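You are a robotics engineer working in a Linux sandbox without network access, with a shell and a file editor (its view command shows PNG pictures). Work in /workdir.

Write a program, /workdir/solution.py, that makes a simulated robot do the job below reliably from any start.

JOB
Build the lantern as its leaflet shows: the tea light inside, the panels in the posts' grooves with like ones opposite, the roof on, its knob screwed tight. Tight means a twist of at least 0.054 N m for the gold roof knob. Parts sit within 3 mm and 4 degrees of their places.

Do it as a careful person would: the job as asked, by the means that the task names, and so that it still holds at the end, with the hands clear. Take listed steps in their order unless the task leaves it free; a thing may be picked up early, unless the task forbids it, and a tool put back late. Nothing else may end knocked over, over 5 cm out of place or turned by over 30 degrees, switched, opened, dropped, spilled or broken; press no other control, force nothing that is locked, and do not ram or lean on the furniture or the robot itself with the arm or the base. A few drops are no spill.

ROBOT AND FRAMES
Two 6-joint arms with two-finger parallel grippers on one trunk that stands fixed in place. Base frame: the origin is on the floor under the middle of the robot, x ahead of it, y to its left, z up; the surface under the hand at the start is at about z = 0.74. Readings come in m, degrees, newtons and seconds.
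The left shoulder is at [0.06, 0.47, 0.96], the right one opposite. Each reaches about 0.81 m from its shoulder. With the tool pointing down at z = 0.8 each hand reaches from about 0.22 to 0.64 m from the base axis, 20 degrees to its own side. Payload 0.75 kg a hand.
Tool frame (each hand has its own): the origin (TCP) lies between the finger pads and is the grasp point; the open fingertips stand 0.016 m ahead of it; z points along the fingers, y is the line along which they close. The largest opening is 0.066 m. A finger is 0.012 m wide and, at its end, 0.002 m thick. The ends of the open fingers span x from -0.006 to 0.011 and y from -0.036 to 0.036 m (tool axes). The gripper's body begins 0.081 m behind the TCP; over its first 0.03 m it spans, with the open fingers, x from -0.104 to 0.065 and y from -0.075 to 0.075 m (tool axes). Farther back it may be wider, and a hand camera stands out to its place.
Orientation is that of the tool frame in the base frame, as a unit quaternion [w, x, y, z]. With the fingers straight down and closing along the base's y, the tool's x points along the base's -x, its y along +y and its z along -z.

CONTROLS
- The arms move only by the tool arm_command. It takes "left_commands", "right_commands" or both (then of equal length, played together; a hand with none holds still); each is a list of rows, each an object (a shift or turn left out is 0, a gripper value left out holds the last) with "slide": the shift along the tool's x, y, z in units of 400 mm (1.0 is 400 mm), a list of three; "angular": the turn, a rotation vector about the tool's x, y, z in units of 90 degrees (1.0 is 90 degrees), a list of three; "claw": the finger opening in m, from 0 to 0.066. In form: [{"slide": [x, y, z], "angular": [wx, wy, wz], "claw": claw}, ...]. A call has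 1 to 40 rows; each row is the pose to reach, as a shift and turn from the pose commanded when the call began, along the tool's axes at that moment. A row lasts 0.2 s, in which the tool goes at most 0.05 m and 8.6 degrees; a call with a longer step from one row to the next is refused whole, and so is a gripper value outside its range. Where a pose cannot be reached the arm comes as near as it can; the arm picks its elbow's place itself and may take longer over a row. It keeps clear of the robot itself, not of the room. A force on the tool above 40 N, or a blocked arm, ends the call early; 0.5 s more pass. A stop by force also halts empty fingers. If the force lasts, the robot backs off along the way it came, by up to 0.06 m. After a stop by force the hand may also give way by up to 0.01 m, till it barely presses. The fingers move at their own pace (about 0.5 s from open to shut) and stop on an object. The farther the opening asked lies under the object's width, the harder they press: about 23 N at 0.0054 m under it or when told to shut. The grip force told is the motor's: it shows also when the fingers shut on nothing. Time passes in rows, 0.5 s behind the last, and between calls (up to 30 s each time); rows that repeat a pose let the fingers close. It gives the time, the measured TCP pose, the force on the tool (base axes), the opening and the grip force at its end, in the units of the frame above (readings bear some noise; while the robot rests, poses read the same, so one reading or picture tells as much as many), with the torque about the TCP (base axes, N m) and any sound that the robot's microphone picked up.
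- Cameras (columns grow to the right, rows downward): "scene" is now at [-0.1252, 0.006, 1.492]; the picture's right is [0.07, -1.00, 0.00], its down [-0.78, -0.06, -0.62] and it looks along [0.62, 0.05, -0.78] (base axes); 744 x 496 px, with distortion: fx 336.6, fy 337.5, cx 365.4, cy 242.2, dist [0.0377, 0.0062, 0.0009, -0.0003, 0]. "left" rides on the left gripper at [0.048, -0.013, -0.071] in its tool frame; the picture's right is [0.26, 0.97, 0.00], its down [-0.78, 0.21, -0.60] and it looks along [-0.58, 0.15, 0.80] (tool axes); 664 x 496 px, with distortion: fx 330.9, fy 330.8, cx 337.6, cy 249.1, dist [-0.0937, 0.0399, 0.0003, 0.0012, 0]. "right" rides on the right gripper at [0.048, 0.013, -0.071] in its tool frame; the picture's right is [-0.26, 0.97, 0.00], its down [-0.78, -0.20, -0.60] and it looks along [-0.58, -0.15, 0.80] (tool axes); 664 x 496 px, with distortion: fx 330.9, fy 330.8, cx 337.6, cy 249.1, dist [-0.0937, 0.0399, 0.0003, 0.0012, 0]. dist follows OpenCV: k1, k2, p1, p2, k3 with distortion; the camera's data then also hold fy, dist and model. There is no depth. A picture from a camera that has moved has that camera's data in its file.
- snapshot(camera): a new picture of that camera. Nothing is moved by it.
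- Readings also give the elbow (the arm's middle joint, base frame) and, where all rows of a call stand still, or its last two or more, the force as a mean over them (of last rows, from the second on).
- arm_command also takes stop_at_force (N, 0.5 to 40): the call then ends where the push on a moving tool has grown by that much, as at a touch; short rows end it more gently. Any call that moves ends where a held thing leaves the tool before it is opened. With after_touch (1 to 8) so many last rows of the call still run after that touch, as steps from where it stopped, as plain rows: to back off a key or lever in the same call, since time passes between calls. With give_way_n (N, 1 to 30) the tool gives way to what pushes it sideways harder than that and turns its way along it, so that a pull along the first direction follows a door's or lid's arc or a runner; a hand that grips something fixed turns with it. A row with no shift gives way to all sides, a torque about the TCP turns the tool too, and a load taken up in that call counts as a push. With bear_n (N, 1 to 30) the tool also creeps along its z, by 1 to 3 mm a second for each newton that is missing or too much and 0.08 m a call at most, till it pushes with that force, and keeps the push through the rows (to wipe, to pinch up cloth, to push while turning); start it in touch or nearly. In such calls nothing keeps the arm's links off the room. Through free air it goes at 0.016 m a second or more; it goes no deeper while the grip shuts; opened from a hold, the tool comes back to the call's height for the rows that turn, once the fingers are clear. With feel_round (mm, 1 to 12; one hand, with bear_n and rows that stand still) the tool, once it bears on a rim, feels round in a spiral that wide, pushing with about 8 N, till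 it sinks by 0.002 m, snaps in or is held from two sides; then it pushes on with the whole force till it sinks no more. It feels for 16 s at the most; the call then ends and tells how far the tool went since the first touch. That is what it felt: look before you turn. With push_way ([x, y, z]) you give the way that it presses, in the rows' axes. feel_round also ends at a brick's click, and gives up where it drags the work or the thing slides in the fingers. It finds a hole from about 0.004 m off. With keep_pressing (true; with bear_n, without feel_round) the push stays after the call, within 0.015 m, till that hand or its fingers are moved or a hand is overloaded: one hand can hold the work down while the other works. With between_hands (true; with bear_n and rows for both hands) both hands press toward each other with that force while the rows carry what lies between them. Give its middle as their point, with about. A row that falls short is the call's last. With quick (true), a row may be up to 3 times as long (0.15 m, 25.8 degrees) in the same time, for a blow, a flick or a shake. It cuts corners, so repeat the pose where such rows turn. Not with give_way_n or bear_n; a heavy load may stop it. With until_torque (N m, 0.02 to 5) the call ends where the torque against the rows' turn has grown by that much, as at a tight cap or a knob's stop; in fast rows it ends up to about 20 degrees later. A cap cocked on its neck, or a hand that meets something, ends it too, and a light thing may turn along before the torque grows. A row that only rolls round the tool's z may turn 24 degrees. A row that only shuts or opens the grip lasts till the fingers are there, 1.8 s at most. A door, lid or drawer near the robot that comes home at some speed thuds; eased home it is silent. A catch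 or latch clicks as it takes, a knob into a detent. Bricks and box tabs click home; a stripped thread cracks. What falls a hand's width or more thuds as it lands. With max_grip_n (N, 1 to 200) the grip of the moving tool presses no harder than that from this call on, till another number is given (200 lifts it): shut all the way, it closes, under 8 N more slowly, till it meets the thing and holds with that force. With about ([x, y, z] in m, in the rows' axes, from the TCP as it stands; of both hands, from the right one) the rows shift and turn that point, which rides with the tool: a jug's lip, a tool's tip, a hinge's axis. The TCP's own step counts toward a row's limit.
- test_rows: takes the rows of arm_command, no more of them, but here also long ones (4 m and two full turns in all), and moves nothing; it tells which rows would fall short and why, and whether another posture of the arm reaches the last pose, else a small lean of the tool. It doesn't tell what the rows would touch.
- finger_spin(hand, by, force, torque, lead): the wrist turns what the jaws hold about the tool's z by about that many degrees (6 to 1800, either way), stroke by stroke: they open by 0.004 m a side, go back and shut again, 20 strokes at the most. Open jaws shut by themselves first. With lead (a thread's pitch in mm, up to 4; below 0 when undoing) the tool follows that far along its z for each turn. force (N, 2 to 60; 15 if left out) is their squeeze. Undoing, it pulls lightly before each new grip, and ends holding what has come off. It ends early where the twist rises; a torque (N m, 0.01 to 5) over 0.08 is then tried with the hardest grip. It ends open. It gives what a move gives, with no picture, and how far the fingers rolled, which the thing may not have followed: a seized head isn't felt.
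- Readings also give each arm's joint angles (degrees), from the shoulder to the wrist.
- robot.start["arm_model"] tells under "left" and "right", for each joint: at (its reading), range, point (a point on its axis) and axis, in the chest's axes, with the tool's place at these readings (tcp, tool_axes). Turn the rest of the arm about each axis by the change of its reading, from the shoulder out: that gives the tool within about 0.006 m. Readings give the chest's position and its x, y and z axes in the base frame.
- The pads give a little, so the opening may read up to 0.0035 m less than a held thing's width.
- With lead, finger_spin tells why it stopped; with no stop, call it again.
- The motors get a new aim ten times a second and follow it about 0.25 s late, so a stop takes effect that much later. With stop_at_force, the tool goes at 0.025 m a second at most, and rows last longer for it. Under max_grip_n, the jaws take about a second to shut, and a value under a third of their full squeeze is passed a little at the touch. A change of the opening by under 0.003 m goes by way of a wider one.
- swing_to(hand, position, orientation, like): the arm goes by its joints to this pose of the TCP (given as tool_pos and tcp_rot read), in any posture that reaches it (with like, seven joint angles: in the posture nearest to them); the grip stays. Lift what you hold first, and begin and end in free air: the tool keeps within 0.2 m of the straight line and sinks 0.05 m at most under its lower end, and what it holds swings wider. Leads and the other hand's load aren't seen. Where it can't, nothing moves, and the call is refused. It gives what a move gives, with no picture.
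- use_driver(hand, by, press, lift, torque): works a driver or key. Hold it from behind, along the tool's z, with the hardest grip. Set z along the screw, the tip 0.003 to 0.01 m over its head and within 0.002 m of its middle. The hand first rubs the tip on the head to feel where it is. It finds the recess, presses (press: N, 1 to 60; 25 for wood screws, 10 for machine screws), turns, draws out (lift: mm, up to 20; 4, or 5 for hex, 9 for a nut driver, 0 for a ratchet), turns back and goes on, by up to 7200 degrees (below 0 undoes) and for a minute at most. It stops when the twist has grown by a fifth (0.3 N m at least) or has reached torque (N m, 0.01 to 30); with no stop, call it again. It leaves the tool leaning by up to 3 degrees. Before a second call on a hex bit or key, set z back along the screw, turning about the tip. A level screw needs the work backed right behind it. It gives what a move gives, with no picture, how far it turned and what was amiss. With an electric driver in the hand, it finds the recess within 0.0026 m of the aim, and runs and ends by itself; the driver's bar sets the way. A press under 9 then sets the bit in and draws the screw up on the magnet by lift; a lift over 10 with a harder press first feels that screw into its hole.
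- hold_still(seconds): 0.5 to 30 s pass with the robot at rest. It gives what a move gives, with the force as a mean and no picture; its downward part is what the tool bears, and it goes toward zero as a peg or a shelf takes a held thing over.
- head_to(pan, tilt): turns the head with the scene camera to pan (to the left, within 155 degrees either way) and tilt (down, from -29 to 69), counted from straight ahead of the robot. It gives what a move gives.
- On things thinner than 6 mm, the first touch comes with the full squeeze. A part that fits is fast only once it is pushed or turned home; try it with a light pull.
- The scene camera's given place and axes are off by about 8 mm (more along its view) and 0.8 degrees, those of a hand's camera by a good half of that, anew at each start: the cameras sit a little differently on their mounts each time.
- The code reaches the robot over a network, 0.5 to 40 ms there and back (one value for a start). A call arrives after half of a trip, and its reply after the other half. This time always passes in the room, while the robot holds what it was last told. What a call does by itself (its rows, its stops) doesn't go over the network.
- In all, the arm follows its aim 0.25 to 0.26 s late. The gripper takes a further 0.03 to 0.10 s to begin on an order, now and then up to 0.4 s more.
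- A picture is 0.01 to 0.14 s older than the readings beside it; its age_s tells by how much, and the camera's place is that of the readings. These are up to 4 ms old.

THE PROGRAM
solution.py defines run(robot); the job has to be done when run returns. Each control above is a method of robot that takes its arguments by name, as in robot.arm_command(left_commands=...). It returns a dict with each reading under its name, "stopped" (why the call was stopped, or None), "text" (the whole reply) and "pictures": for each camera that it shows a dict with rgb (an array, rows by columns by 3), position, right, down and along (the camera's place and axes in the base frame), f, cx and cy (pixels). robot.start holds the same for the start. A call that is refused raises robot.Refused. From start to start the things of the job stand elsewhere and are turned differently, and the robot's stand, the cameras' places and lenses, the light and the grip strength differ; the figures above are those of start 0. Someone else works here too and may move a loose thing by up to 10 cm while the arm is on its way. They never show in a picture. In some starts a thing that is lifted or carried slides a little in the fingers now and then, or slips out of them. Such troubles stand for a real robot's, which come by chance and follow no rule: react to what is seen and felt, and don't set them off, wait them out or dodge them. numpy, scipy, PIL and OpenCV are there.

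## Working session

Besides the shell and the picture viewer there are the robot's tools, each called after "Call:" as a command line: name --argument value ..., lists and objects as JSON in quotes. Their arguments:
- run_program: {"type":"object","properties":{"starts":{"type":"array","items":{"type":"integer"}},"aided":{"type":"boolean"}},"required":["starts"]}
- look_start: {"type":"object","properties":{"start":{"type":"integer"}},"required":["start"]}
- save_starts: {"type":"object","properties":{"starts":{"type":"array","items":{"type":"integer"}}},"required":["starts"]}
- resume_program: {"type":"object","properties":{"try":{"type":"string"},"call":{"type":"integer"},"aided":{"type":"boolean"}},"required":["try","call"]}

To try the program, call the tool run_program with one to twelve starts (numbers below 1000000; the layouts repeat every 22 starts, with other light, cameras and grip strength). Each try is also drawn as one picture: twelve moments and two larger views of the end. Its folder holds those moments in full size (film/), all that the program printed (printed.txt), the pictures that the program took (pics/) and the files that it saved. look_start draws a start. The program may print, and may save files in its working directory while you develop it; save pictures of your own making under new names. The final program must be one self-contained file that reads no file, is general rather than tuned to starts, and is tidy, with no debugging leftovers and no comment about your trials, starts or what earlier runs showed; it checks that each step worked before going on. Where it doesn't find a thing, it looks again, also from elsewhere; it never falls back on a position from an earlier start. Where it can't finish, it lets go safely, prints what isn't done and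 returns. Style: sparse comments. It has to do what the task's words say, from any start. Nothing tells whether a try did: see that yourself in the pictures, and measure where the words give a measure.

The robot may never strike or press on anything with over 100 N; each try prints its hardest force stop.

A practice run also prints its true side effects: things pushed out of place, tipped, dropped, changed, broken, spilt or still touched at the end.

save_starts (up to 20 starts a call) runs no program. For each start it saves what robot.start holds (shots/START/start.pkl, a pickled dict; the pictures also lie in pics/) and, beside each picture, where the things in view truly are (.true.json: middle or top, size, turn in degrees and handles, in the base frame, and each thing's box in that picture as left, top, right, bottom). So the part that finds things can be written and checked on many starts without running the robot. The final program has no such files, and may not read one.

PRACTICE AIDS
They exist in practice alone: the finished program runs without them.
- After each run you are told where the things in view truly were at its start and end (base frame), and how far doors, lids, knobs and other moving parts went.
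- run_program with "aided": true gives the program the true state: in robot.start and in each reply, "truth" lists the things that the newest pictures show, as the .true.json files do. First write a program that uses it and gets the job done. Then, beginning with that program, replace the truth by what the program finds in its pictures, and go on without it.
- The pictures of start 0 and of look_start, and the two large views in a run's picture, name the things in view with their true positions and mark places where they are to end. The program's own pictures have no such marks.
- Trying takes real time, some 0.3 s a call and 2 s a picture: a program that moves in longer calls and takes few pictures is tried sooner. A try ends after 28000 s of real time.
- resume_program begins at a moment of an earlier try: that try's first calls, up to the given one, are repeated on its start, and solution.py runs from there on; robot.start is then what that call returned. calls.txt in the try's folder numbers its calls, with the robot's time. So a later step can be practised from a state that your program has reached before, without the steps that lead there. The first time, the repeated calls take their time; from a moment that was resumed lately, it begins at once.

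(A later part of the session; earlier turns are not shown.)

```bash
cd /workdir/dev; cat p6_build.py; cat dbg.py e11.py rs.sh o.sh ld.py
```

```text
# ---------------------------------------------------------------- the job

WORK_PLACE, LONGEST_SLIDE = np.array([0.39, -0.25]), np.array([0.078, 0.33])
BOARD_DRAG, HOLD_OPENING = 11.0, 0.032
LIGHT_SEAT, POST_SEAT, PANEL_SEAT, POST_TOP, ROOF_SEAT, KNOB_SEAT = 0.012, 0.005, 0.018, 0.118, 0.1115, 0.0505
STANDING_POST, STANDING_PANEL = play((1, 1, 2), (0.6, 0.6, 0)), play((0.5, 2, 1), (0.7, 2.5, 0))


class Builder(Rig):
    def __init__(self, robot):
        super().__init__(robot)
        self.light, self.posts, self.panels, self.roof, self.knob = kit()
        self.parts = [self.light, *self.posts, *self.panels, self.roof, self.knob]
        self.base = pose(NEST)
        self.board = self.home = None
        self.held = self.hold = None
        self.pictures = []

    def things(self, *without):
        """Shapes and poses of all that stands on the board."""
        return [(holder, np.eye(4)) for holder in HOLDERS] + [(BASE, self.base)] * (BASE not in without) + \
            [(part.shape, part.T) for part in self.parts if part.T is not None and part not in without and part is not self.held]

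    def obstacles(self, arm, *without):
        other = self.left if arm is self.right else self.right
        return self.things(*without) + bulk(other) + [(PLATE, np.eye(4)), (TABLE, np.eye(4)), (ROBOT_STAND, arm.stand()),
                                                      (SURROUNDINGS, inv(self.board) @ self.home)]

    def travel(self, arm, q, claw=None):
        load = None if self.held is None else moved(self.hold, self.held.outline)
        path = plan_path(arm, q, max(arm.width, claw or 0), self.obstacles(arm), load)
        if not self.follow(arm, path, claw):
            raise Trouble("the arm was stopped on its way")

    def park(self, arm):
        q = arm.solve(arm.stand() @ pose([0.29, -0.56 * arm.sign, 1.03], hand_axes(0)))[0]
        if np.abs(q - arm.q).max() > 5:
            self.travel(arm, q)

    def view(self, arm, point, distances=(0.27, 0.32), side=None):
        self.travel(arm, plan_view(arm, np.asarray(point), distances, self.obstacles(arm), self.things(), side), 0.066)
        return self.look(arm)

    def overview(self):
        """A scene picture in the board's frame, and the board's pose in the robot's."""
        reply = self.robot.snapshot(camera="scene")
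        pic = Picture(reply["pictures"]["scene"])
        T = locate_board(pic)
        keep(pic, None, reply)
        return pic, T

    # ---- finding the kit

    def survey(self):
        self.board = self.home = locate_board(Picture(self.robot.start["pictures"]["scene"]))
        for arm in self.arms:
            arm.told_stand = inv(self.board)
        for arm in sorted(self.arms, key=lambda a: -abs(a.tool()[1, 3])):
            self.park(arm)
        pic, self.board = self.overview()
        self.home, self.pictures = self.board, [pic]
        for arm, views in ((self.left, (((0.04, 0.03), -30), ((0.0, 0.06), -110), ((0.12, 0.24), 100), ((-0.08, 0.25), 170))),
                           (self.right, (((0.04, -0.03), 30), ((0.0, -0.06), 110), ((0.12, -0.22), -100), ((-0.08, -0.22), 170),
                                         ((-0.09, -0.2), -20)))):
            arm.told_stand = inv(self.board)
            self.pictures += [self.view(arm, (x, y, 0), side=side) for (x, y), side in views]
            self.park(arm)
        for post in self.posts:
            self.identify(post, [(POST, upright(post.T[:3, 3], yaw)) for yaw in QUARTERS], STANDING_POST)
        for panel in self.panels:
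            self.identify(panel, [(shape, panel.T) for shape in PANELS.values()], STANDING_PANEL)
        for part in (self.roof, self.light, self.knob):
            self.settle(part, search(part, self.pictures, self.things(part)))

    def identify(self, part, kinds, spread):
        """Tells which of these shapes and poses the part in a holder has."""
        things = self.things(part)
        views = best_pictures(part.shape, part.T, self.pictures, things, 4)
        fits = [Fit(shape, T, spread, views, things) for shape, T in kinds]
        best = max(fits, key=lambda fit: fit.score - 0.55 * fit.seen)
        part.shape = kinds[fits.index(best)][0]
        self.settle(part, best if best.support > 0.4 else None)

    def settle(self, part, fit):
        part.T, part.play = (fit.T, fit.given) if fit else (None, None)
        note("found", part.name, fit and show(fit.T), fit and fit.support)

    def find(self, part):
        """Looks for a part that is not where it was, first from above and then from the hands."""
        last, part.T = part.T, None
        raise Trouble("cannot find the " + part.name)

    # ---- sliding the board

    def move_in(self):
        """Slides the board to where the right arm reaches everything with a well bent elbow."""
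        self.slide_board(upright(np.r_[np.maximum(WORK_PLACE, self.home[:2, 3] - LONGEST_SLIDE), self.home[2, 3]]))
        self.park(self.left)

    def move_back(self):
        self.slide_board(shifted(self.home, [-0.008, -0.012, 0]))

    def slide_board(self, target):
        """Grips the two outer panel stands and slides the board to this pose in the robot's frame."""
        for _ in range(4):
            M = inv(self.board) @ target
            if np.linalg.norm(M[:2, 3]) < 0.02 and abs(yaw_of(M)) < 4:
                return
            holds = {arm: self.plan_hold(arm, M, self.things()[len(HOLDERS):]) for arm in self.arms}
            for arm, T in holds.items():
                self.travel(arm, arm.solve(shifted(T, 0.05 * UP))[0], HOLD_OPENING)
                self.look(arm)
                self.glide(arm, shifted(T, 0.008 * UP))
                self.glide(arm, T, 0.004)
                note("at hold", gap(T, arm.tool()) * U6)
            self.drag_board(M)
            for arm in self.arms:
                self.glide(arm, shifted(arm.tool(), 0.14 * UP), 0.02)
            board = self.overview()[1]
            for arm in self.arms:
                arm.rebase(inv(self.board) @ board)
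            self.board = board
        raise Trouble("the board does not slide")

    def plan_hold(self, arm, M, things):
        """The tool pose in which this hand best grips its stand for a move of the board by M."""
        x, y, _ = max(STAND_SEATS, key=lambda seat: -arm.sign * seat[1])
        fixed = [(SURROUNDINGS, inv(self.board) @ self.home), (ROBOT_STAND, arm.stand())]
        best, least = None, np.inf
        for lean, out in itertools.product(range(0, 45, 5), np.arange(-0.02, 0.0251, 0.0025)):
            T = pose((x, y - arm.sign * out, 0.004 + lean * 1e-4), hand_axes(90 * arm.sign, lean)) @ pose((-PAD[0], 0, -0.016))
            q, room = arm.solve(np.vstack([raised(T, (0, 0.015, 0.03, 0.06)), [M @ T]]))
            free = min(clearance(arm, q[:4], HOLD_OPENING, things).min(), clearance(arm, q, HOLD_OPENING, fixed).min() + 0.002)
            cost = tightness(free, 0.02) + 0.2 * strain(q, room).mean() + 5 * abs(out)
            if room.min() > 0 and cost < least:
                best, least = T, cost
        note("hold", arm.name, least, best is not None and (show(best), 180 - tilt_of(best)))
        if best is None:
            raise OutOfReach("there is no room to take hold of the board")
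        return best

    def drag_board(self, M):
        """Moves the board slowly, so that nothing rattles; the trailing hand pushes and neither pulls off its stand."""
        way = gap(np.eye(4), M)
        steps = math.ceil(max(np.linalg.norm(way[3:]), 0.3 * abs(way[2])) / 0.004)
        x, y, _ = unit(way[3:]) * BOARD_DRAG
        self.command({arm: [arm.aim] for arm in self.arms}, 0)
        paths = {arm: arm.solve(np.array([twist(way * k / steps) for k in range(steps + 1)]) @ arm.tool())[0] for arm in self.arms}
        for rows in [[0] * 4] + [range(k, min(k + 12, steps) + 1) for k in range(0, steps, 12)]:
            if not all(0.015 < arm.width < 0.024 for arm in self.arms) or not self.command(
                    {arm: arm.aims_for(path[rows][1:], path[rows][0], (x / 2, arm.sign * (2 + max(arm.sign * y, 0)), 2))
                     for arm, path in paths.items()}):
                break
            note("  push", *[x for arm, path in paths.items() for x in (gap(arm.tool(path[rows][-1]), arm.tool())[3:] * 1e3, arm.force.round(), arm.width * 1e3)])
        self.command({arm: np.linspace(arm.aim, arm.relax(), 4) for arm in self.arms})
        self.command({arm: [arm.aim] for arm in self.arms}, HOLD_OPENING)

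    # ---- taking and placing

    def pick(self, arm, part, goals, rise, options=None, care=1.0):
        """Takes the part in a grip that suits one of the goals, and returns that goal."""
        for _ in range(5):
            cost, grip, goal = plan_move(arm, part, goals, self.obstacles(arm, part), rise, options, care)
            if grip is None:
                raise OutOfReach("the " + part.name + " is out of reach")
            note("plan", part.name, cost, show(part.T), "->", show(goal), "lean", -math.degrees(math.asin(grip[2, 0])), "q", arm.solve(goal @ grip)[0].round(), moved(grip, PAD) * 1e3)
            planned = part.T
            self.travel(arm, arm.solve(shifted(planned @ grip, 0.04 * UP))[0], part.opening)
            fit = Fit(part.shape, planned, part.play, [self.look(arm)], self.things(part))
            note("close fit", show(fit.T), fit.support, fit.seen)
            if merit(fit) < 0.45:
                self.find(part)
                continue
            part.T = fit.T
            if np.linalg.norm(gap(planned, fit.T) * ([0.06] * 3 + [1] * 3)) < 0.006:
                break
        else:
            raise Trouble("the " + part.name + " does not stay in place")
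        T = part.T @ grip
        self.glide(arm, shifted(T, 0.015 * UP))
        self.hover(arm, T, PAD, np.eye(3)[:2] / 0.0012, 3)
        self.grip(arm, 0)
        note("width", arm.width * 1e3, gap(T, arm.tool()) * U6)
        if not part.width - 0.004 < arm.width < part.width + 0.003:
            self.let_go(arm, part.opening)
            raise Trouble("the " + part.name + " was not gripped")
        off = moved(inv(arm.tool()), T[:3, 3])
        self.held, self.hold = part, pose(off * [1, 0, 1]) @ inv(grip)
        self.glide(arm, shifted(arm.tool(), 0.03 * UP), 0.008)
        return goal

    def let_go(self, arm, opening):
        if self.held:
            self.held.T, self.held = self.carried(arm), None
        if arm.push.any():
            self.follow(arm, [arm.q], free=False)
        self.grip(arm, opening)
        self.glide(arm, shifted(arm.tool(), 0.045 * UP))

    def carry(self, arm, T, step=0.005, **options):
        done = self.glide(arm, T @ inv(self.hold), step, **options)
        note("  carry", T[2, 3] * 1e3, gap(T, arm.tool() @ self.hold) * U6, arm.force.round(), round(arm.width * 1e3, 1))
        return done

    def track(self, arm):
        """Looks how the held part sits in the fingers."""
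        pic, part = self.look(arm), self.held
        R, p = self.hold[:3, :3], self.hold[:3, 3]
        to_part = np.block([[R.T, np.zeros((3, 3))], [-R.T @ np.cross(np.eye(3), p), R.T]])
        best = None
        for wide in (1, 4):
            spread = to_part @ play((1.2, 2.5 * wide, 1.2), (1.5 * wide, 0.6, 1.5 * wide), PAD)
            fit = Fit(part.shape, arm.tool() @ self.hold, spread, [pic], self.things())
            note("held fit", gap(self.hold, inv(arm.tool()) @ fit.T) * U6, fit.support, fit.seen)
            best = fit if best is None or fit.support > best.support + 0.05 else best
            if best.support > 0.62:
                break
        if merit(best) < 0.35:
            raise Trouble("the " + part.name + " is not seen in the fingers")
        self.hold = inv(arm.tool()) @ best.T
        return pic

    def carried(self, arm):
        return arm.tool() @ self.hold

    def refit(self, arm, shape, T, spread, pic, *without):
        """Where a fixed thing that should be near T shows in the picture, beside the held part."""
        fit = Fit(shape, T, spread, [pic], self.things(*without) + [(self.held.shape, self.carried(arm))])
        note("refit", gap(T, fit.T) * U6, fit.support, fit.seen)
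        return fit.T if merit(fit) > 0.45 else T

    def insert(self, arm, T, mouth, locate, tolerance):
        """Lowers the held part to its seat, near T, through an opening this far above; locate finds the seat in a picture."""
        def above(height):
            return shifted(T, height * UP) @ inv(self.hold)

        self.travel(arm, arm.solve(above(mouth + 0.018))[0])
        for attempt in range(8):
            self.hover(arm, above(mouth + 0.008), tries=1)
            T = locate(self.track(arm))
            self.hover(arm, above(mouth + 0.003), self.hold[:3, 3], tolerance)
            if self.sink(arm, T, mouth, locate):
                return T
            self.carry(arm, shifted(T, (mouth + 0.012) * UP), 0.008, free=False)
        raise Trouble("the " + self.held.name + " does not go in")

    def sink(self, arm, T, mouth, locate):
        """Lowers the held part in stages and presses it home; False as soon as it meets anything on the way."""
        def off(height):
            return gap(shifted(T, height * UP), self.carried(arm))[3:]

        height, free = mouth - 0.005, arm.force[2]
        self.carry(arm, shifted(T, height * UP), 0.003, free=False)
        if arm.force[2] > free + 3.5 and off(height)[2] > 0.0008 or off(height)[2] > 0.0028:
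            return False
        if mouth > 0.02:
            hold, seat = self.hold, locate(self.track(arm))
            slip = np.linalg.norm(moved(hold, self.held.outline) - moved(self.hold, self.held.outline), axis=1).max()
            note("slip", slip * 1e3, gap(T, seat) * U6)
            if slip > 0.002 or np.linalg.norm(gap(T, seat)[3:]) > 0.0012:
                return False
        for height in [h for h in (0.08, 0.06, 0.03) if h < height] + [0.002] * (height > 0.004):
            self.carry(arm, shifted(T, height * UP), 0.007, free=False)
            if off(height)[2] > 0.004 or np.linalg.norm(off(height)[:2]) > 0.004:
                return False
        for force in (3, 7):
            self.glide(arm, shifted(arm.tool(), -off(0)[2] * UP), 0.001, free=False, push=-force * UP)
            note("  press", force, gap(T, self.carried(arm)) * U6, arm.force.round())
            if off(0)[2] < 0.0015:
                break
        return off(0)[2] < 0.003

    def check(self, arm, part, T, spread, slack=0.002):
        """Looks whether the part that was let go stands at T."""
        fit = Fit(part.shape, T, spread, [self.look(arm)], self.things(part))
        off = np.linalg.norm(moved(fit.T, part.shape.middle) - moved(T, part.shape.middle))
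        note("check", part.name, gap(T, fit.T) * U6, fit.support, fit.seen)
        part.done = merit(fit) > 0.4 and off < slack and tilt_of(fit.T) < 3
        part.T, part.play = fit.T, spread
        if not part.done:
            raise Trouble("the " + part.name + " is not in its place")

    def fit_part(self, part, goals, mouth, spread, slack=0.002):
        """Fetches a part and seats it at one of the goals, which are given in the base's frame."""
        arm = self.right
        goal = inv(self.base) @ self.pick(arm, part, [self.base @ T for T in goals], mouth + 0.018)

        def on_base(pic):
            self.base = self.refit(arm, BASE, self.base, play((0, 0, 0.3), (0.4, 0.4, 0)), pic, BASE)
            return self.base @ goal

        def in_grooves(pic):
            T, mouths = self.base @ goal, []
            for side in (-1, 1):
                post = min(self.posts, key=lambda p: np.linalg.norm(p.T[:3, 3] - moved(T, (0, 0.042 * side, 0))))
                seen = self.refit(arm, POST, post.T, play((0.4, 0.4, 1), (0.4, 0.4, 0)), pic, post)
                mouths.append(min(moved(seen, [(-0.0065, 0, 0.113), (0, -0.0065, 0.113)]), key=lambda p: np.linalg.norm(p - T[:3, 3])))
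            x, y, _ = mouths[1] - mouths[0]
            return upright(np.r_[np.mean(mouths, 0)[:2], T[2, 3]], math.degrees(math.atan2(-x, y)))

        flat = part in self.panels
        tolerance = (self.base @ goal)[:3, :2].T / [[0.0006], [0.001]] if flat else np.eye(3)[:2] / 0.0009
        T = self.insert(arm, self.base @ goal, mouth, in_grooves if flat else on_base, tolerance)
        self.let_go(arm, part.width + 0.012)
        self.check(arm, part, T, spread, slack)

    def put_light(self):
        self.fit_part(self.light, self.light.turns(pose(UP * LIGHT_SEAT)), BASE_TOP - LIGHT_SEAT, play((4, 4, 0), (1.5, 1.5, 2)))

    def put_post(self, post):
        goals = [upright(np.r_[0.042 * corner, POST_SEAT], 90 * k) for k, corner in enumerate(CORNERS)]
        self.fit_part(post, self.vacant(goals), BASE_TOP - POST_SEAT, play((1.5, 1.5, 2), (0.5, 0.5, 4)), 0.0028)
        post.T = upright(np.r_[post.T[:2, 3], POST_SEAT], yaw_of(post.T))

    def put_panel(self, panel):
        yaw = 0 if panel.shape is PANELS["white"] else 90
        goals = [upright((0, 0, 0), yaw + turn) @ pose((0.042, 0, PANEL_SEAT)) for turn in (0, 180)]
        self.fit_part(panel, [T for goal in self.vacant(goals) for T in panel.turns(goal)], POST_TOP - PANEL_SEAT,
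                      play((1, 1.5, 1), (1, 1, 4)), 0.0028)

    def put_roof(self):
        self.fit_part(self.roof, self.roof.turns(pose(UP * ROOF_SEAT)), POST_TOP - ROOF_SEAT, play((2, 2, 2), (2, 2, 3)), 0.003)

    def vacant(self, goals):
        taken = np.array([part.T[:2, 3] for part in self.parts if part.done] + [(1, 1)])
        return [T for T in goals if np.linalg.norm(taken - (self.base @ T)[:2, 3], axis=1).min() > 0.01]


import os, pickle
np.set_printoptions(precision=2, suppress=True, linewidth=220)
_out = open('out.txt', 'w') if 'runs' in os.getcwd() else None
_n = [0]; _truth = {}
U6 = np.array([57.3] * 3 + [1e3] * 3)
def show(T): return np.r_[T[:3, 3] * 1e3, yaw_of(T), tilt_of(T)]
def note(*a):
    print(*[round(float(x), 3) if isinstance(x, (float, np.floating)) else x for x in a], file=_out, flush=True)
def keep(pic, arm, reply):
    if _out is None: return
    _n[0] += 1
    d = {k: v for k, v in vars(pic).items() if k in ('K', 'dist', 'T', 'told', 'placed')}
    d['png'] = cv2.imencode('.png', pic.rgb)[1]; d['truth'] = reply.get('truth'); d['name'] = 'scene'
    if arm: d.update(name=arm.name, q=arm.q, cal=arm.cal, mount=arm.mount(), tool=arm.tool(), width=arm.width)
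    pic.number = _n[0]; pic.truth = d['truth']
    note('  pic', _n[0])
    with open('pic%03d.pkl' % _n[0], 'wb') as f: pickle.dump(d, f)
    if d['truth'] and arm and _B: tell(d['truth'])
_B = []
def hear(reply):
    extra = [l for l in reply["text"].split("\n") if l and not l.startswith(("left_", "right_", "chest", "head", "time_s"))]
    if extra and extra != _truth.get('extra'): note("  HEAR", reply['time_s'], reply["stopped"], extra)
    _truth['extra'] = extra
def tell(truth):
    b = _B[0]; base = [t for t in truth if t['name'] == 'lantern base']
    if base: _truth['base'] = base[0]
    if 'base' not in _truth: return
    B = upright(np.array(_truth['base']['centre']) - [0, 0, 0.009], _truth['base']['yaw'] + 90); s = ''
    for t in truth:
        p = moved(inv(B), t['centre']) * 1e3
        if np.abs(p[:2]).max() < 70 and any(n in t['name'] for n in ('light', 'post', 'panel', 'roof')):
            line = '%s(%.0f %.0f z%.0f y%.0f t%.0f) ' % (t['name'].split()[-1], p[0], p[1], (t['foot_top_z'][0] - 0.752) * 1e3, t['yaw'] - _truth['base']['yaw'] - 90, t['tilt'])
            if line not in _truth.setdefault('seen', set()): s += line; _truth['seen'].add(line)
    if s: note('    TRUE', s)
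class Counted:
    def __init__(s, robot, n=0): s.r, s.n, s.start, s.Refused = robot, n, robot.start, robot.Refused
    def __getattr__(s, k):
        def call(**a):
            s.n += 1; return getattr(s.r, k)(**a)
        return call
def shapes(): return [POST, LIGHT, ROOF, KNOB, *PANELS.values()]
def save(b, tag):
    d = {k: v for k, v in vars(b).items() if k not in ('robot', 'pictures', 'reply')}
    class P(pickle.Pickler):
        def persistent_id(s, o): return shapes().index(o) if isinstance(o, Shape) else None
        def reducer_override(s, o): return (globals_new, (type(o).__name__,), vars(o)) if isinstance(o, (Arm, Part)) and 0 else NotImplemented
    flat = dict(d); arms = [vars(a) for a in b.arms]; parts = [vars(p) for p in b.parts]
    for k in ('left', 'right', 'arms', 'arm', 'light', 'posts', 'panels', 'roof', 'knob', 'parts'): flat.pop(k, None)
    flat['held'] = b.parts.index(b.held) if b.held else None
    with open('state_%s.pkl' % tag, 'wb') as f: P(f).dump((flat, arms, parts, b.robot.n, dict(_truth), b.robot.start['arm_model'] if 'arm_model' in b.robot.start else None))
    note('=== state', tag, 'call', b.robot.n, 't', b.reply['time_s'])
def restore(robot, path):
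    class U(pickle.Unpickler):
        def persistent_load(s, i): return shapes()[i]
    flat, arms, parts, n, tr, _ = U(open(path, 'rb')).load()
    b = Builder.__new__(Builder); vars(b).update(flat); b.robot = Counted(robot, n); b.reply = robot.start; b.pictures = []
    b.left, b.right = b.arms = [Arm.__new__(Arm) for _ in arms]
    for a, v in zip(b.arms, arms): a.push = np.zeros(3); vars(a).update(v); a.cal = np.r_[a.cal, np.zeros(len(CAL_SPREAD) - len(a.cal))]
    b.light, b.posts, b.panels, b.roof, b.knob = kit(); b.parts = [b.light, *b.posts, *b.panels, b.roof, b.knob]
    for p, v in zip(b.parts, parts): vars(p).update({k: x for k, x in v.items() if k not in ('grips',)})
    b.held = None if b.held is None else b.parts[b.held]; b.arm = b.right
    _truth.update(tr); _B.append(b); return b


def run(robot):
    if RESUME: b = restore(robot, '/workdir/runs/%s/state_%s.pkl' % RESUME)
    else: b = Builder(Counted(robot)); _B.append(b)
    steps = [('survey', b.survey), ('in', b.move_in), ('light', b.put_light)] + [('post%d' % k, lambda p=p: b.put_post(p)) for k, p in enumerate(b.posts)] \
        + [('panel%d' % k, lambda k=k: b.put_panel(sorted(b.panels, key=lambda p: p.shape is PANELS['red'])[k])) for k in range(4)] + [('roof', b.put_roof), ('back', b.move_back)]
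    names = [n for n, _ in steps]
    for name, step in steps[names.index(RESUME[1]) + 1 if RESUME else 0:]:
        try: step()
        except Exception: save(b, 'crash'); raise
        save(b, name)
        if name == STOP: return
#!/bin/bash
# rs.sh RUN TAG [STOP] [file]
cd /workdir/dev
if [ -n "$1" ] && [ "$1" != - ]; then echo "RESUME = ('$1', '$2')" > /tmp/rs.py; grep "=== state $2 " ../runs/$1/out.txt; else echo "RESUME = None" > /tmp/rs.py; fi
echo "STOP = '$3'" >> /tmp/rs.py
./mk.sh /tmp/rs.py ${4:-e11.py}
#!/bin/bash
# o.sh RUN [from-state]
f=$(ls -d /workdir/runs/$1*/ | head -1)out.txt
if [ -n "$2" ]; then sed -n "/=== state $2 /,\$p" $f; else cat $f; fi | grep -v "^  pic\|^look .* miss \[" | cut -c1-200
import sys,glob,os
_src=''.join(open('/workdir/dev/'+f).read() for f in sorted(os.listdir('/workdir/dev')) if f[0]=='p' and f[1].isdigit() and f.endswith('.py'))+open('/workdir/dev/dbg.py').read()
open('/tmp/all_%d.py'%os.getpid(),'w').write(_src)
exec(compile(_src,'/tmp/all_%d.py'%os.getpid(),'exec'))
def rundir(run=None):
    if run is None: return sorted(glob.glob('/workdir/runs/*/'),key=os.path.getmtime)[-1]
    return sorted(glob.glob(f'/workdir/runs/{run}*/'))[-1]
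def load(run=None,only=None):
    out={}
    for f in sorted(glob.glob(rundir(run)+'pic[0-9]*.pkl')):
        n=int(f[-7:-4])
        if only and n not in only: continue
        d=pickle.load(open(f,'rb'))
        K=d['K']; p=Picture(dict(rgb=cv2.imdecode(d.pop('png'),1),f=K[0,0],fy=K[1,1],cx=K[0,2],cy=K[1,2],dist=d['dist'],right=[1,0,0],down=[0,1,0],along=[0,0,1],position=[0,0,0]))
        vars(p).update(d); p.number=n; out[n]=p
    return out
def sheet(ims,cols=3,sc=1,out='/tmp/m.png',rot=False,labels=None):
    o=[]
    for i,im in enumerate(ims):
        lab=labels[i] if labels else str(getattr(im,'number',''))
        im=getattr(im,'rgb',im)
        if rot: im=im[::-1,::-1]
        im=cv2.resize(im,None,fx=sc,fy=sc,interpolation=cv2.INTER_CUBIC if sc>1 else cv2.INTER_AREA)
        cv2.putText(im,lab,(4,14),0,0.5,(255,255,0),1); o.append(im)
    H=max(i.shape[0] for i in o);W=max(i.shape[1] for i in o)
    o=[np.pad(i,((0,H-i.shape[0]),(0,W-i.shape[1]),(0,0))) for i in o]
    while len(o)%cols: o.append(np.zeros_like(o[0]))
    cv2.imwrite(out,np.vstack([np.hstack(o[i:i+cols]) for i in range(0,len(o),cols)])[...,::-1])
def ortho(p,T,u0,u1,v0,v1,res,gamma=1):
    """view of the plane z=0 of frame T; u right, v up"""
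    U,V=np.meshgrid(np.arange(u0,u1,res)+res/2,np.arange(v1,v0,-res)-res/2)
    uv=p.project(moved(T,np.stack([U,V,0*U],-1))).astype(np.float32)
    im=cv2.remap(p.rgb,uv[...,0],uv[...,1],cv2.INTER_CUBIC)
    return (255*(im/255.)**gamma).astype(np.uint8)
def ticks(im,u0,u1,v0,v1,res,st):
    im=im.copy()
    for u in np.arange(math.ceil(u0/st)*st,u1,st):
        x=int(round((u-u0)/res)); im[::4,x:x+1]=(0,255,255); cv2.putText(im,'%g'%round(u*1e3,1),(x+1,im.shape[0]-3),0,0.35,(255,255,0),1)
    for v in np.arange(math.ceil(v0/st)*st,v1,st):
        y=int(round((v1-v)/res)); im[y:y+1,::4]=(0,255,255); cv2.putText(im,'%g'%round(v*1e3,1),(1,y-1),0,0.35,(255,255,0),1)
    return im
U6=np.array([57.3]*3+[1e3]*3)
def overlay(shape,T,p,sc=4,others=(),pad=25,size=None):
    e=Edges(shape,T,p,others)
    if not len(e.uv): return np.zeros((50,50,3),np.uint8)
    e.search(4)
    lo=np.maximum(e.uv.min(0)-pad,0).astype(int); hi=np.minimum(e.uv.max(0)+pad,p.rgb.shape[1::-1]).astype(int)
    if size: sc=size/max(hi-lo)
    im=cv2.resize((255*(p.rgb[lo[1]:hi[1],lo[0]:hi[0]]/255.)**0.75).astype(np.uint8),None,fx=sc,fy=sc,interpolation=cv2.INTER_CUBIC)
    m=np.minimum(1,2*(e.strengths*np.exp(-0.5*e.offsets**2)).max(1))
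    for uv,k,w,o in zip(e.uv,m,e.weight,e.open):
        c=(0,0,255) if not o or w==0 else (int(255*(1-k)),int(255*k),0)
        cv2.circle(im,tuple((((uv-lo+0.5)*sc-0.5)*16).round().astype(int).tolist()),16,c,-1,cv2.LINE_AA,4)
    return im[::-1,::-1].copy()
def show(T): return np.r_[T[:3,3]*1e3,yaw_of(T),tilt_of(T)]
if __name__=='__main__':
    n=list(map(int,sys.argv[4:])); P=load(None if sys.argv[1]=='-' else sys.argv[1],n)
    sheet([P[i] for i in n],int(sys.argv[2]),float(sys.argv[3]),rot=True)
```

View /workdir/start0/pics/000_scene.png

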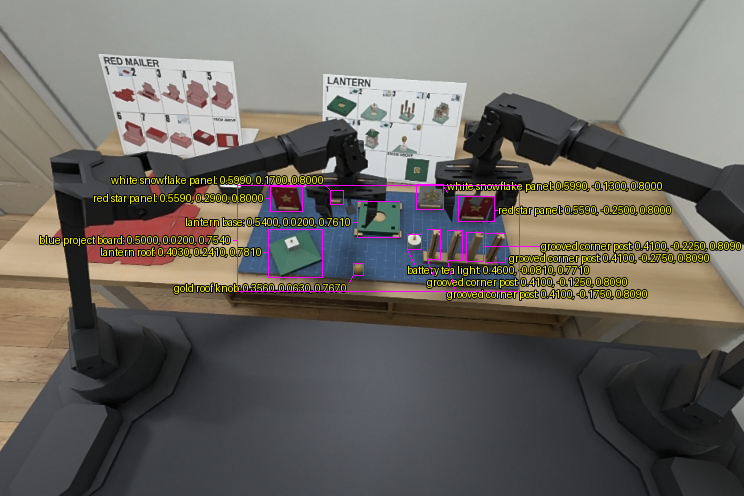

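```bash
cd /workdir/dev; cat mk.sh sh.py t_plan.py t_find.py; ls ../runs; ./o.sh 029 | head -150
```

```text
#!/bin/bash
cd /workdir/dev; cat p[0-9]*.py dbg.py "$@" > ../solution.py
exec(open('ld.py').read().split("if __name__")[0])
import json
def start(i): return pickle.load(open(f'/workdir/shots/{i}/start.pkl','rb'))
def truths(i):
    o=[]
    for f in sorted(glob.glob(f'/workdir/shots/{i}/pics/*.true.json')):
        d=json.load(open(f)); d=d if isinstance(d,list) else d['things']
        for t in d:
            if not any(t['name']==u['name'] and t['centre']==u['centre'] for u in o): o.append(t)
    return o
def board(i):
    for t in truths(i):
        if t['name']=='white snowflake panel':
            pass
    ps=[t['centre'] for t in truths(i) if 'post' in t['name'] and t['yaw']==90]
    return np.array([ps[0][0]+0.09,ps[0][1]+0.245,0.752])
exec(open('sh.py').read())
import time
np.set_printoptions(precision=1)
def describe(arm,part,r):
    c,H,G=r
    if H is None: return '%s: none'%part.name
    qp,rp=arm.solve(part.T@H); qg,rg=arm.solve(G@H)
    return '%-9s cost %.1f lean %3.0f yaw %4.0f spot %s pick el %3.0f put %s'%(part.name,c,-np.degrees(np.arcsin((G@H)[2,0])),np.degrees(np.arctan2(-(G@H)[1,0],-(G@H)[0,0])),moved(H,PAD)*1e3,qp[2],qg)
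if __name__=='__main__':
  for B in ([0.43,-0.18],[0.43,-0.25],[0.43,-0.31]):
    print(B); t0=time.time()
    a=Arm('right',start(0)); a.told_stand=pose([-B[0]+0.04,-B[1],-0.752])
    light,posts,panels,roof,knob=kit(); parts=posts+panels
    fixed=[(s,np.eye(4)) for s in [PLATE,TABLE]+HOLDERS]+[(BASE,pose(NEST)),(ROBOT_STAND,a.told_stand)]
    def obs(p): return fixed+[(o.shape,o.T) for o in parts if o is not p]
    for p,yaw,k in zip(posts,(0,0,90,-90),(0,2,1,3)):
        p.T=upright(p.T[:3,3],yaw); G=upright(NEST+np.r_[CORNERS[k]*0.042,0.005],90*k)
        r=plan_move(a,p,[G],obs(p),0.03); print(describe(a,p,r)); p.T=G
    for p,(c,yaw) in zip(panels,(((1,0),0),((-1,0),0),((0,1),90),((0,-1),90))):
        G=[upright(NEST+np.r_[np.array(c)*0.042,0.019],yaw+f) for f in (0,180)]
        r=plan_move(a,p,G,obs(p),0.11); print(describe(a,p,r)); p.T=G[0]
    n=0;out=[]
    for i in range(22):
        t=[t for t in truths(i) if 'lantern roof' in t['name']][0]; c=np.array(t['centre'])-board(i); roof.T=upright([c[0],c[1],0],t['yaw'])
        r=plan_move(a,roof,[upright(NEST+[0,0,0.11],y) for y in (0,90,180,270)],obs(roof),0.025); out.append(r[0])
    print('roof',np.array(out),time.time()-t0)
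exec(open('sh.py').read())
import time
def check(run,i,scene_only=False):
    P=list(load(run,range(1,11)).values()) if run else None
    if not run:
        p=Picture(start(i)['pictures']['scene']); locate_board(p); P=[p]
    light,posts,panels,roof,knob=kit(); b=board(i)
    things=[(BASE,pose(NEST))]+[(h,np.eye(4)) for h in HOLDERS]+[(p.shape,p.T) for p in posts+panels]
    for part,n in ((roof,'lantern roof'),(light,'tea light'),(knob,'knob')):
        t0=time.time(); f=search(part,P,things); t=[t for t in truths(i) if n in t['name']]
        s='%d %s '%(i,part.name)
        if f:
            things.append((part.shape,f.T)); s+='sup %.2f seen %d tilt %.0f '%(f.support,f.seen,tilt_of(f.T))
            if t: s+='err %s true tilt %s'%(((moved(f.T,part.shape.middle)-np.array(t[0]['centre'])+b)*1e3).round(1),t[0]['tilt'])
        print(s,'%.1fs'%(time.time()-t0))
if __name__=='__main__':
    if sys.argv[1]=='q':
        def note(*a): pass
    for r in sys.argv[2:]:
        if r=='all':
            for i in range(22): check(None,i)
        else: check(r,int(r.split('start')[1])%22)
003_start10
004_start0
005_start19
006_start1
006_start3
007_start19
008_start19
009_start19
010_start19
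011_start19
012_start19
013_start0
014_start0
015_start0
016_start10
016_start21
017_start0
018_start0
019_start0
020_start0
021_start0
022_start0
023_start0
024_start0
025_start0
026_start0
027_start0
028_start0
029_start0
hold left 1.831 (array([ 60.  , 297.13,  22.04, -90.  , 145.  ]), 35.0)
hold right 0.861 (array([  60.  , -298.37,   21.86,   90.  ,  140.  ]), 40.0)
at hold [ 0.08 -0.76  0.03  2.24 -0.06  1.4 ]
at hold [ 0.1  -0.73  0.18  1.23 -0.71  0.76]
  push [-0.07 -0.1   0.1 ] [ 1. 11. -2.] 19.1 [-0.21 -0.09  0.24] [ 7. -2. -0.] 18.9
  push [ 1.45 -1.57  0.13] [10.  9. -4.] 19.0 [-1.8   4.18  0.85] [ 7.  1. -3.] 19.0
  push [-0.05 -2.94  0.52] [13.  6. -8.] 19.1 [-0.82  5.27  1.39] [ 8.  2. -5.] 19.0
  push [ 0.33 -4.7   0.77] [-5. 13.  6.] 19.2 [-1.02  6.86  1.79] [ 6.  4. -3.] 19.0
  push [-0.63 -4.32  0.39] [-5. 13.  5.] 19.2 [-1.21  9.17  2.26] [ 5.  5. -3.] 19.0
  push [-0.31 -4.04  0.99] [-6. 15.  5.] 19.2 [-0.68  9.38  1.86] [-7.  9.  6.] 19.0
  push [ 0.6  -3.85  1.12] [-5. 15.  4.] 19.2 [-0.35  9.49  1.4 ] [-8. 10.  8.] 18.9
board 0.552 0.646 424.954 [ 0.43 -0.23  0.76] -0.012 0.647
=== state in call 45 t 97.0
plan tea light 2.013 [ -40.04 -101.      0.      0.      0.  ] -> [  40.    0.   12. -150.    0.] lean 10.0 q [ 27.  33.  96.  13.  45. -72.] [ 0.   0.  16.5]
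close fit [-38.11 -98.38   0.     0.     0.  ] 0.976 139.711
  hover [ 0.38  0.   -0.33] [2. 1. 2.]
width 36.0 [-0.01 -0.32  0.   -0.68 -0.17  0.14]
  hover [-0.36 -0.99  0.53] [2. 0. 2.]
    TRUE light(0 1 z25 y-149 t0) 
held fit [ 0.42 -0.18  0.16  0.1  -0.17 -0.47] 0.756 108.225
refit [ 0.    0.    0.05 -0.17  0.6   0.  ] 0.992 97.0
  hover [ 0.88  1.33 -0.12] [ 1. -0.  2.]
  hover [-0.6   0.21  0.25] [2. 0. 2.]
  carry 13.0 [ 0.11  0.11  0.13 -0.11  0.16 -0.02] [-3. -2.  2.] 35.9
  press 3 [ 0.23 -0.09  0.11  0.79  0.45  0.44] [-1. -0.  5.]
    TRUE light(1 1 z12 y-149 t0) 
check tea light [ 0.09  0.03 -0.    0.98  0.59 -0.54] 0.889 102.675
=== state light call 66 t 127.2
plan post 1.82 [ -90.15 -145.04    1.     -0.16    0.05] -> [  -2.13  -41.44    5.   -179.95    0.  ] lean 10.0 q [ 24.  18. 108.  13.  49. -74.] [ 0.  0. 88.]
close fit [ -89.81 -145.04    1.      0.48    0.18] 0.594 141.767
  hover [-1.28 -1.2  -1.12] [ 0. -0.  3.]
  hover [0.11 0.47 0.2 ] [1. 1. 4.]
width 15.0 [ 0.02  0.02 -0.02 -0.31 -0.58 -0.42]
  hover [0.2  0.39 0.11] [1. 0. 2.]
    TRUE post(-43 -43 z25 y-180 t1) 
held fit [-1.09  0.62  0.36  0.58  1.61 -1.07] 0.738 203.55
refit [ 0.    0.   -0.16  0.17  0.16  0.  ] 0.932 148.271
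  hover [-0.58 -0.41 -0.47] [1. 0. 3.]
  carry 13.0 [ 0.02 -0.12  0.2   0.42  0.18  3.86] [-0. -1. 10.] 15.0
  carry 30.0 [-0.13  0.12  0.49 -0.98 -0.51 -0.01] [-2.  0. -5.] 15.0
  hover [-0.17  0.35 -0.26] [ 3. -0.  3.]
    TRUE light(0 0 z12 y-149 t0) post(-41 -42 z26 y-180 t1) 
held fit [ 0.82 -0.02  0.19  0.   -1.18  0.02] 0.74 209.332
refit [ 0.    0.   -0.07 -0.45 -0.23  0.  ] 0.919 153.324
  hover [ 0.25 -0.92  0.39] [2. 0. 4.]
  hover [-1.07 -0.24 -0.48] [-0. -0.  2.]
  hover [1.3  0.06 0.39] [1. 1. 3.]
  hover [-0.11  0.38 -0.59] [2. 1. 2.]
  carry 13.0 [ 0.23 -0.52 -0.14  1.39  0.68  3.93] [-5. -2. 12.] 15.0
  carry 30.0 [-0.36  0.22 -0.12  0.4  -1.23 -1.68] [-0. -0. -5.] 15.0
  hover [-0.54  0.25  0.02] [ 1. -0.  4.]
    TRUE post(-42 -42 z26 y-180 t0) 
held fit [-0.18  0.52  0.17  0.78  0.36 -0.3 ] 0.726 206.367
refit [ 0.    0.    0.02 -0.01  0.01  0.  ] 0.94 150.369
  hover [ 0.21  0.27 -0.28] [ 2. -0.  3.]
  carry 13.0 [ 0.44 -0.21 -0.15  1.45  1.33  4.05] [-1. -0. 13.] 15.0
  carry 30.0 [-0.14 -0.15  0.33 -0.07  0.64 -0.45] [-1. -1. -4.] 15.0
  hover [-0.49 -0.21  0.64] [ 2. -0.  4.]
    TRUE post(-42 -42 z25 y-180 t1) 
held fit [-0.23  0.77  0.02  1.    0.28 -0.18] 0.713 207.968
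refit [ 0.    0.   -0.02  0.07  0.04  0.  ] 0.897 155.398
  hover [ 0.42 -0.4  -0.41] [1. 0. 3.]
  carry 13.0 [ 0.3  -0.22  0.03  0.46  1.13  0.88] [1. 1. 3.] 15.0
  carry 7.0 [ 0.06  0.1   0.09  0.65  0.64 -1.54] [0. 0. 2.] 15.0
  press 3 [0.03 0.08 0.23 0.59 0.6  0.24] [2. 0. 0.]
    TRUE post(-42 -42 z5 y-180 t0) 
check post [-0.13  0.06  0.2   0.29 -0.13 -0.36] 0.885 138.664
=== state post0 call 115 t 179.2
plan post 1.865 [ -89.77 -194.97    1.     -0.15    0.1 ] -> [-2.27 42.71  5.   89.83  0.  ] lean 15.0 q [ 43.  21. 103. -13.  44.  51.] [ 0.  0. 88.]
close fit [ -89.65 -194.77    1.      0.34    0.11] 0.695 154.103
  hover [-0.21  0.01  0.41] [2. 0. 4.]
width 15.2 [-0.05 -0.11 -0.01  0.23 -0.03 -0.69]
  hover [ 0.4   1.49 -0.11] [1. 1. 4.]
    TRUE light(1 0 z12 y-149 t0) post(-43 41 z26 y90 t0) 
held fit [ 0.12 -0.47  0.83 -0.57  0.1  -0.5 ] 0.848 215.889
refit [ 0.    0.    0.12  0.18 -0.18  0.  ] 0.925 146.886
  hover [-0.33 -0.23  0.3 ] [2. 2. 3.]
  carry 13.0 [-0.05  0.21 -0.   -0.4  -0.26  0.36] [1. 1. 2.] 15.2
  carry 7.0 [ 0.11  0.1   0.14 -0.28  0.16  0.02] [2. 1. 2.] 15.2
  press 3 [-0.    0.32  0.21 -0.97 -0.27 -0.06] [-0. -1.  6.]
    TRUE post(-43 42 z5 y91 t0) 
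check post [-0.2  -0.15  0.09 -0.29 -0.42  0.55] 0.932 175.691
=== state post1 call 135 t 205.4
plan post 2.049 [ -90.04 -245.02    1.     90.14    0.05] -> [ 81.75 -41.63   5.   -90.05   0.  ] lean 15.0 q [ 18.  29.  89.  18.  56. -82.] [ 0.  0. 88.]
close fit [ -89.92 -244.94    1.     90.84    0.24] 0.728 155.247
  hover [ 1.06  0.68 -0.66] [ 2. -0.  4.]
  hover [-1.07  0.15  0.61] [ 2. -0.  2.]
width 15.7 [-0.04  0.15  0.14  0.91 -0.16 -1.12]
  hover [ 0.22 -1.38 -0.42] [1. 1. 2.]
    TRUE post(42 -39 z21 y-89 t2) 
held fit [ 0.17 -0.91  0.58 -1.02  0.07  1.06] 0.623 214.217
refit [ 0.    0.    0.16 -0.11  0.28  0.  ] 0.881 79.035
  hover [-1.05  0.05 -1.48] [2. 0. 7.]
  hover [-0.19  0.61 -0.21] [ 2. -1.  8.]
  carry 13.0 [ 0.04  0.1   0.25 -0.67 -0.37 -0.75] [ 1. -0.  2.] 15.7
  carry 7.0 [ 0.02  0.08  0.09 -0.44 -0.66  2.05] [-1. -1.  8.] 15.7
  press 3 [ 0.36 -0.16 -0.04  0.94  0.46  3.64] [ 1. -1. 14.]
  press 7 [ 0.51 -0.26 -0.08  1.61  0.83  3.52] [ 0.  0. 16.]
  carry 30.0 [-0.37  0.35  0.2  -1.05 -1.7  -3.74] [-1. -0. -6.] 15.7
  hover [-0.07  1.44  2.14] [2. 0. 0.]
    TRUE light(0 1 z20 y-149 t4) post(-45 -39 z13 y-180 t4) post(-45 45 z9 y91 t4) post(41 -42 z20 y-90 t0) 
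held fit [ 0.53  0.24 -0.65  0.7  -1.17  3.64] 0.762 215.36
refit [ 0.    0.    0.01  0.12 -0.04  0.  ] 0.082 80.987
  hover [0.76 0.23 0.09] [2. 0. 1.]
  carry 13.0 [ 0.04 -0.05 -0.13  0.63  0.65  0.31] [2. 0. 4.] 15.7
  carry 7.0 [ 0.6  -0.38 -0.57  1.93  3.54  5.07] [ 2.  1. 11.] 15.7
  carry 30.0 [-0.15  0.36  0.36 -0.77  0.39 -3.68] [ 0.  0. -6.] 15.7
  hover [-0.12 -1.43  0.64] [ 1. -0.  0.]
    TRUE light(-1 2 z23 y-149 t6) post(-45 -38 z18 y-180 t6) post(-45 46 z11 y91 t6) post(41 -40 z25 y-90 t3) 
held fit [ 0.14  2.86 -0.17  4.31 -0.34 -1.26] 0.769 228.458
refit [ 0.    0.    0.02  0.54 -0.65  0.  ] 0.129 86.853
  hover [0.29 1.46 0.46] [ 1. -0.  1.]
  hover [-0.73 -1.    0.1 ] [ 2. -0.  1.]
  hover [ 0.46 -0.36 -0.22] [ 1. -0.  1.]
  carry 13.0 [-0.05 -0.08  0.22 -0.18  0.51  0.72] [1. 1. 2.] 15.7
  carry 7.0 [-0.   -0.09  0.07  0.36  0.66  1.34] [ 2. -1.  3.] 15.7
  press 3 [-0.03 -0.06  0.23 -0.02 -0.07 -0.06] [ 2. -0.  8.]
    TRUE light(0 1 z12 y-149 t0) post(-43 42 z5 y90 t0) post(42 -42 z5 y-89 t0) 
check post [-0.15 -0.04  0.57 -0.05 -0.13 -0.14] 0.886 156.098
=== state post2 call 181 t 256.7
plan post 2.132 [ -90.21 -294.91    1.    -89.28    0.16] -> [81.6  42.77  5.    0.11  0.  ] lean 20.0 q [ 37.  30.  89. -16.  44.  46.] [ 0.  0. 88.]
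close fit [ -89.62 -294.65    1.    -90.06    0.05] 0.721 265.726
  hover [ 0.69 -0.28  0.2 ] [2. 0. 2.]
width 15.3 [-0.16 -0.03  0.07 -0.45  0.31 -0.63]
  hover [-1.08  1.25  1.14] [2. 2. 3.]
    TRUE post(43 42 z25 y1 t0) 
held fit [-0.56  0.06  0.43 -0.11  1.02 -0.31] 0.885 367.434
refit [ 0.    0.   -0.16 -0.23 -0.22  0.  ] 0.977 65.0
  hover [-0.85  0.45  0.35] [1. 0. 3.]
  hover [1.15 0.43 0.46] [1. 0. 3.]
  hover [ 0.06  0.18 -1.62] [2. 1. 3.]
  hover [-0.07 -0.73 -0.23] [1. 1. 2.]
  carry 13.0 [ 0.33 -0.32  0.3   1.18  1.45  3.71] [1. 1. 8.] 15.3
  carry 30.0 [-0.02  0.44  0.29 -1.9  -0.5  -1.66] [-1. -0. -4.] 15.3
  hover [-0.91  0.69  0.09] [2. 1. 2.]
    TRUE post(-41 -42 z5 y-180 t0) post(-42 42 z5 y90 t0) post(43 -42 z5 y-89 t0) post(44 42 z26 y1 t1) 
held fit [ 0.41 -0.41 -0.42 -0.63 -0.79  0.16] 0.887 360.802
refit [ 0.    0.    0.02 -0.11 -0.26  0.  ] 0.985 65.0
  hover [ 0.78 -0.68  0.47] [2. 2. 2.]
  hover [-0.92  0.25 -2.06] [2. 1. 3.]
  hover [ 0.89 -0.77  0.36] [2. 1. 2.]
  hover [-0.46 -0.34  0.37] [2. 1. 3.]
  carry 13.0 [ 0.23 -0.46 -0.25  1.77  0.36  4.04] [-5. -2.  6.] 15.3
  carry 30.0 [ 0.14  0.29 -0.03 -1.93 -0.15 -1.89] [-1.  0. -4.] 15.3
  hover [ 0.2  -0.56  0.66] [1. 1. 2.]
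    TRUE post(-42 41 z5 y90 t0) post(43 43 z25 y1 t1) 
held fit [-0.19 -1.29 -0.22 -1.86  0.26  0.64] 0.892 359.364
refit [ 0.    0.   -0.13 -0.04 -0.42  0.  ] 0.964 68.0
  hover [-1.09 -0.18  0.63] [1. 0. 2.]
  hover [ 0.91 -0.02 -1.84] [2. 0. 2.]
```

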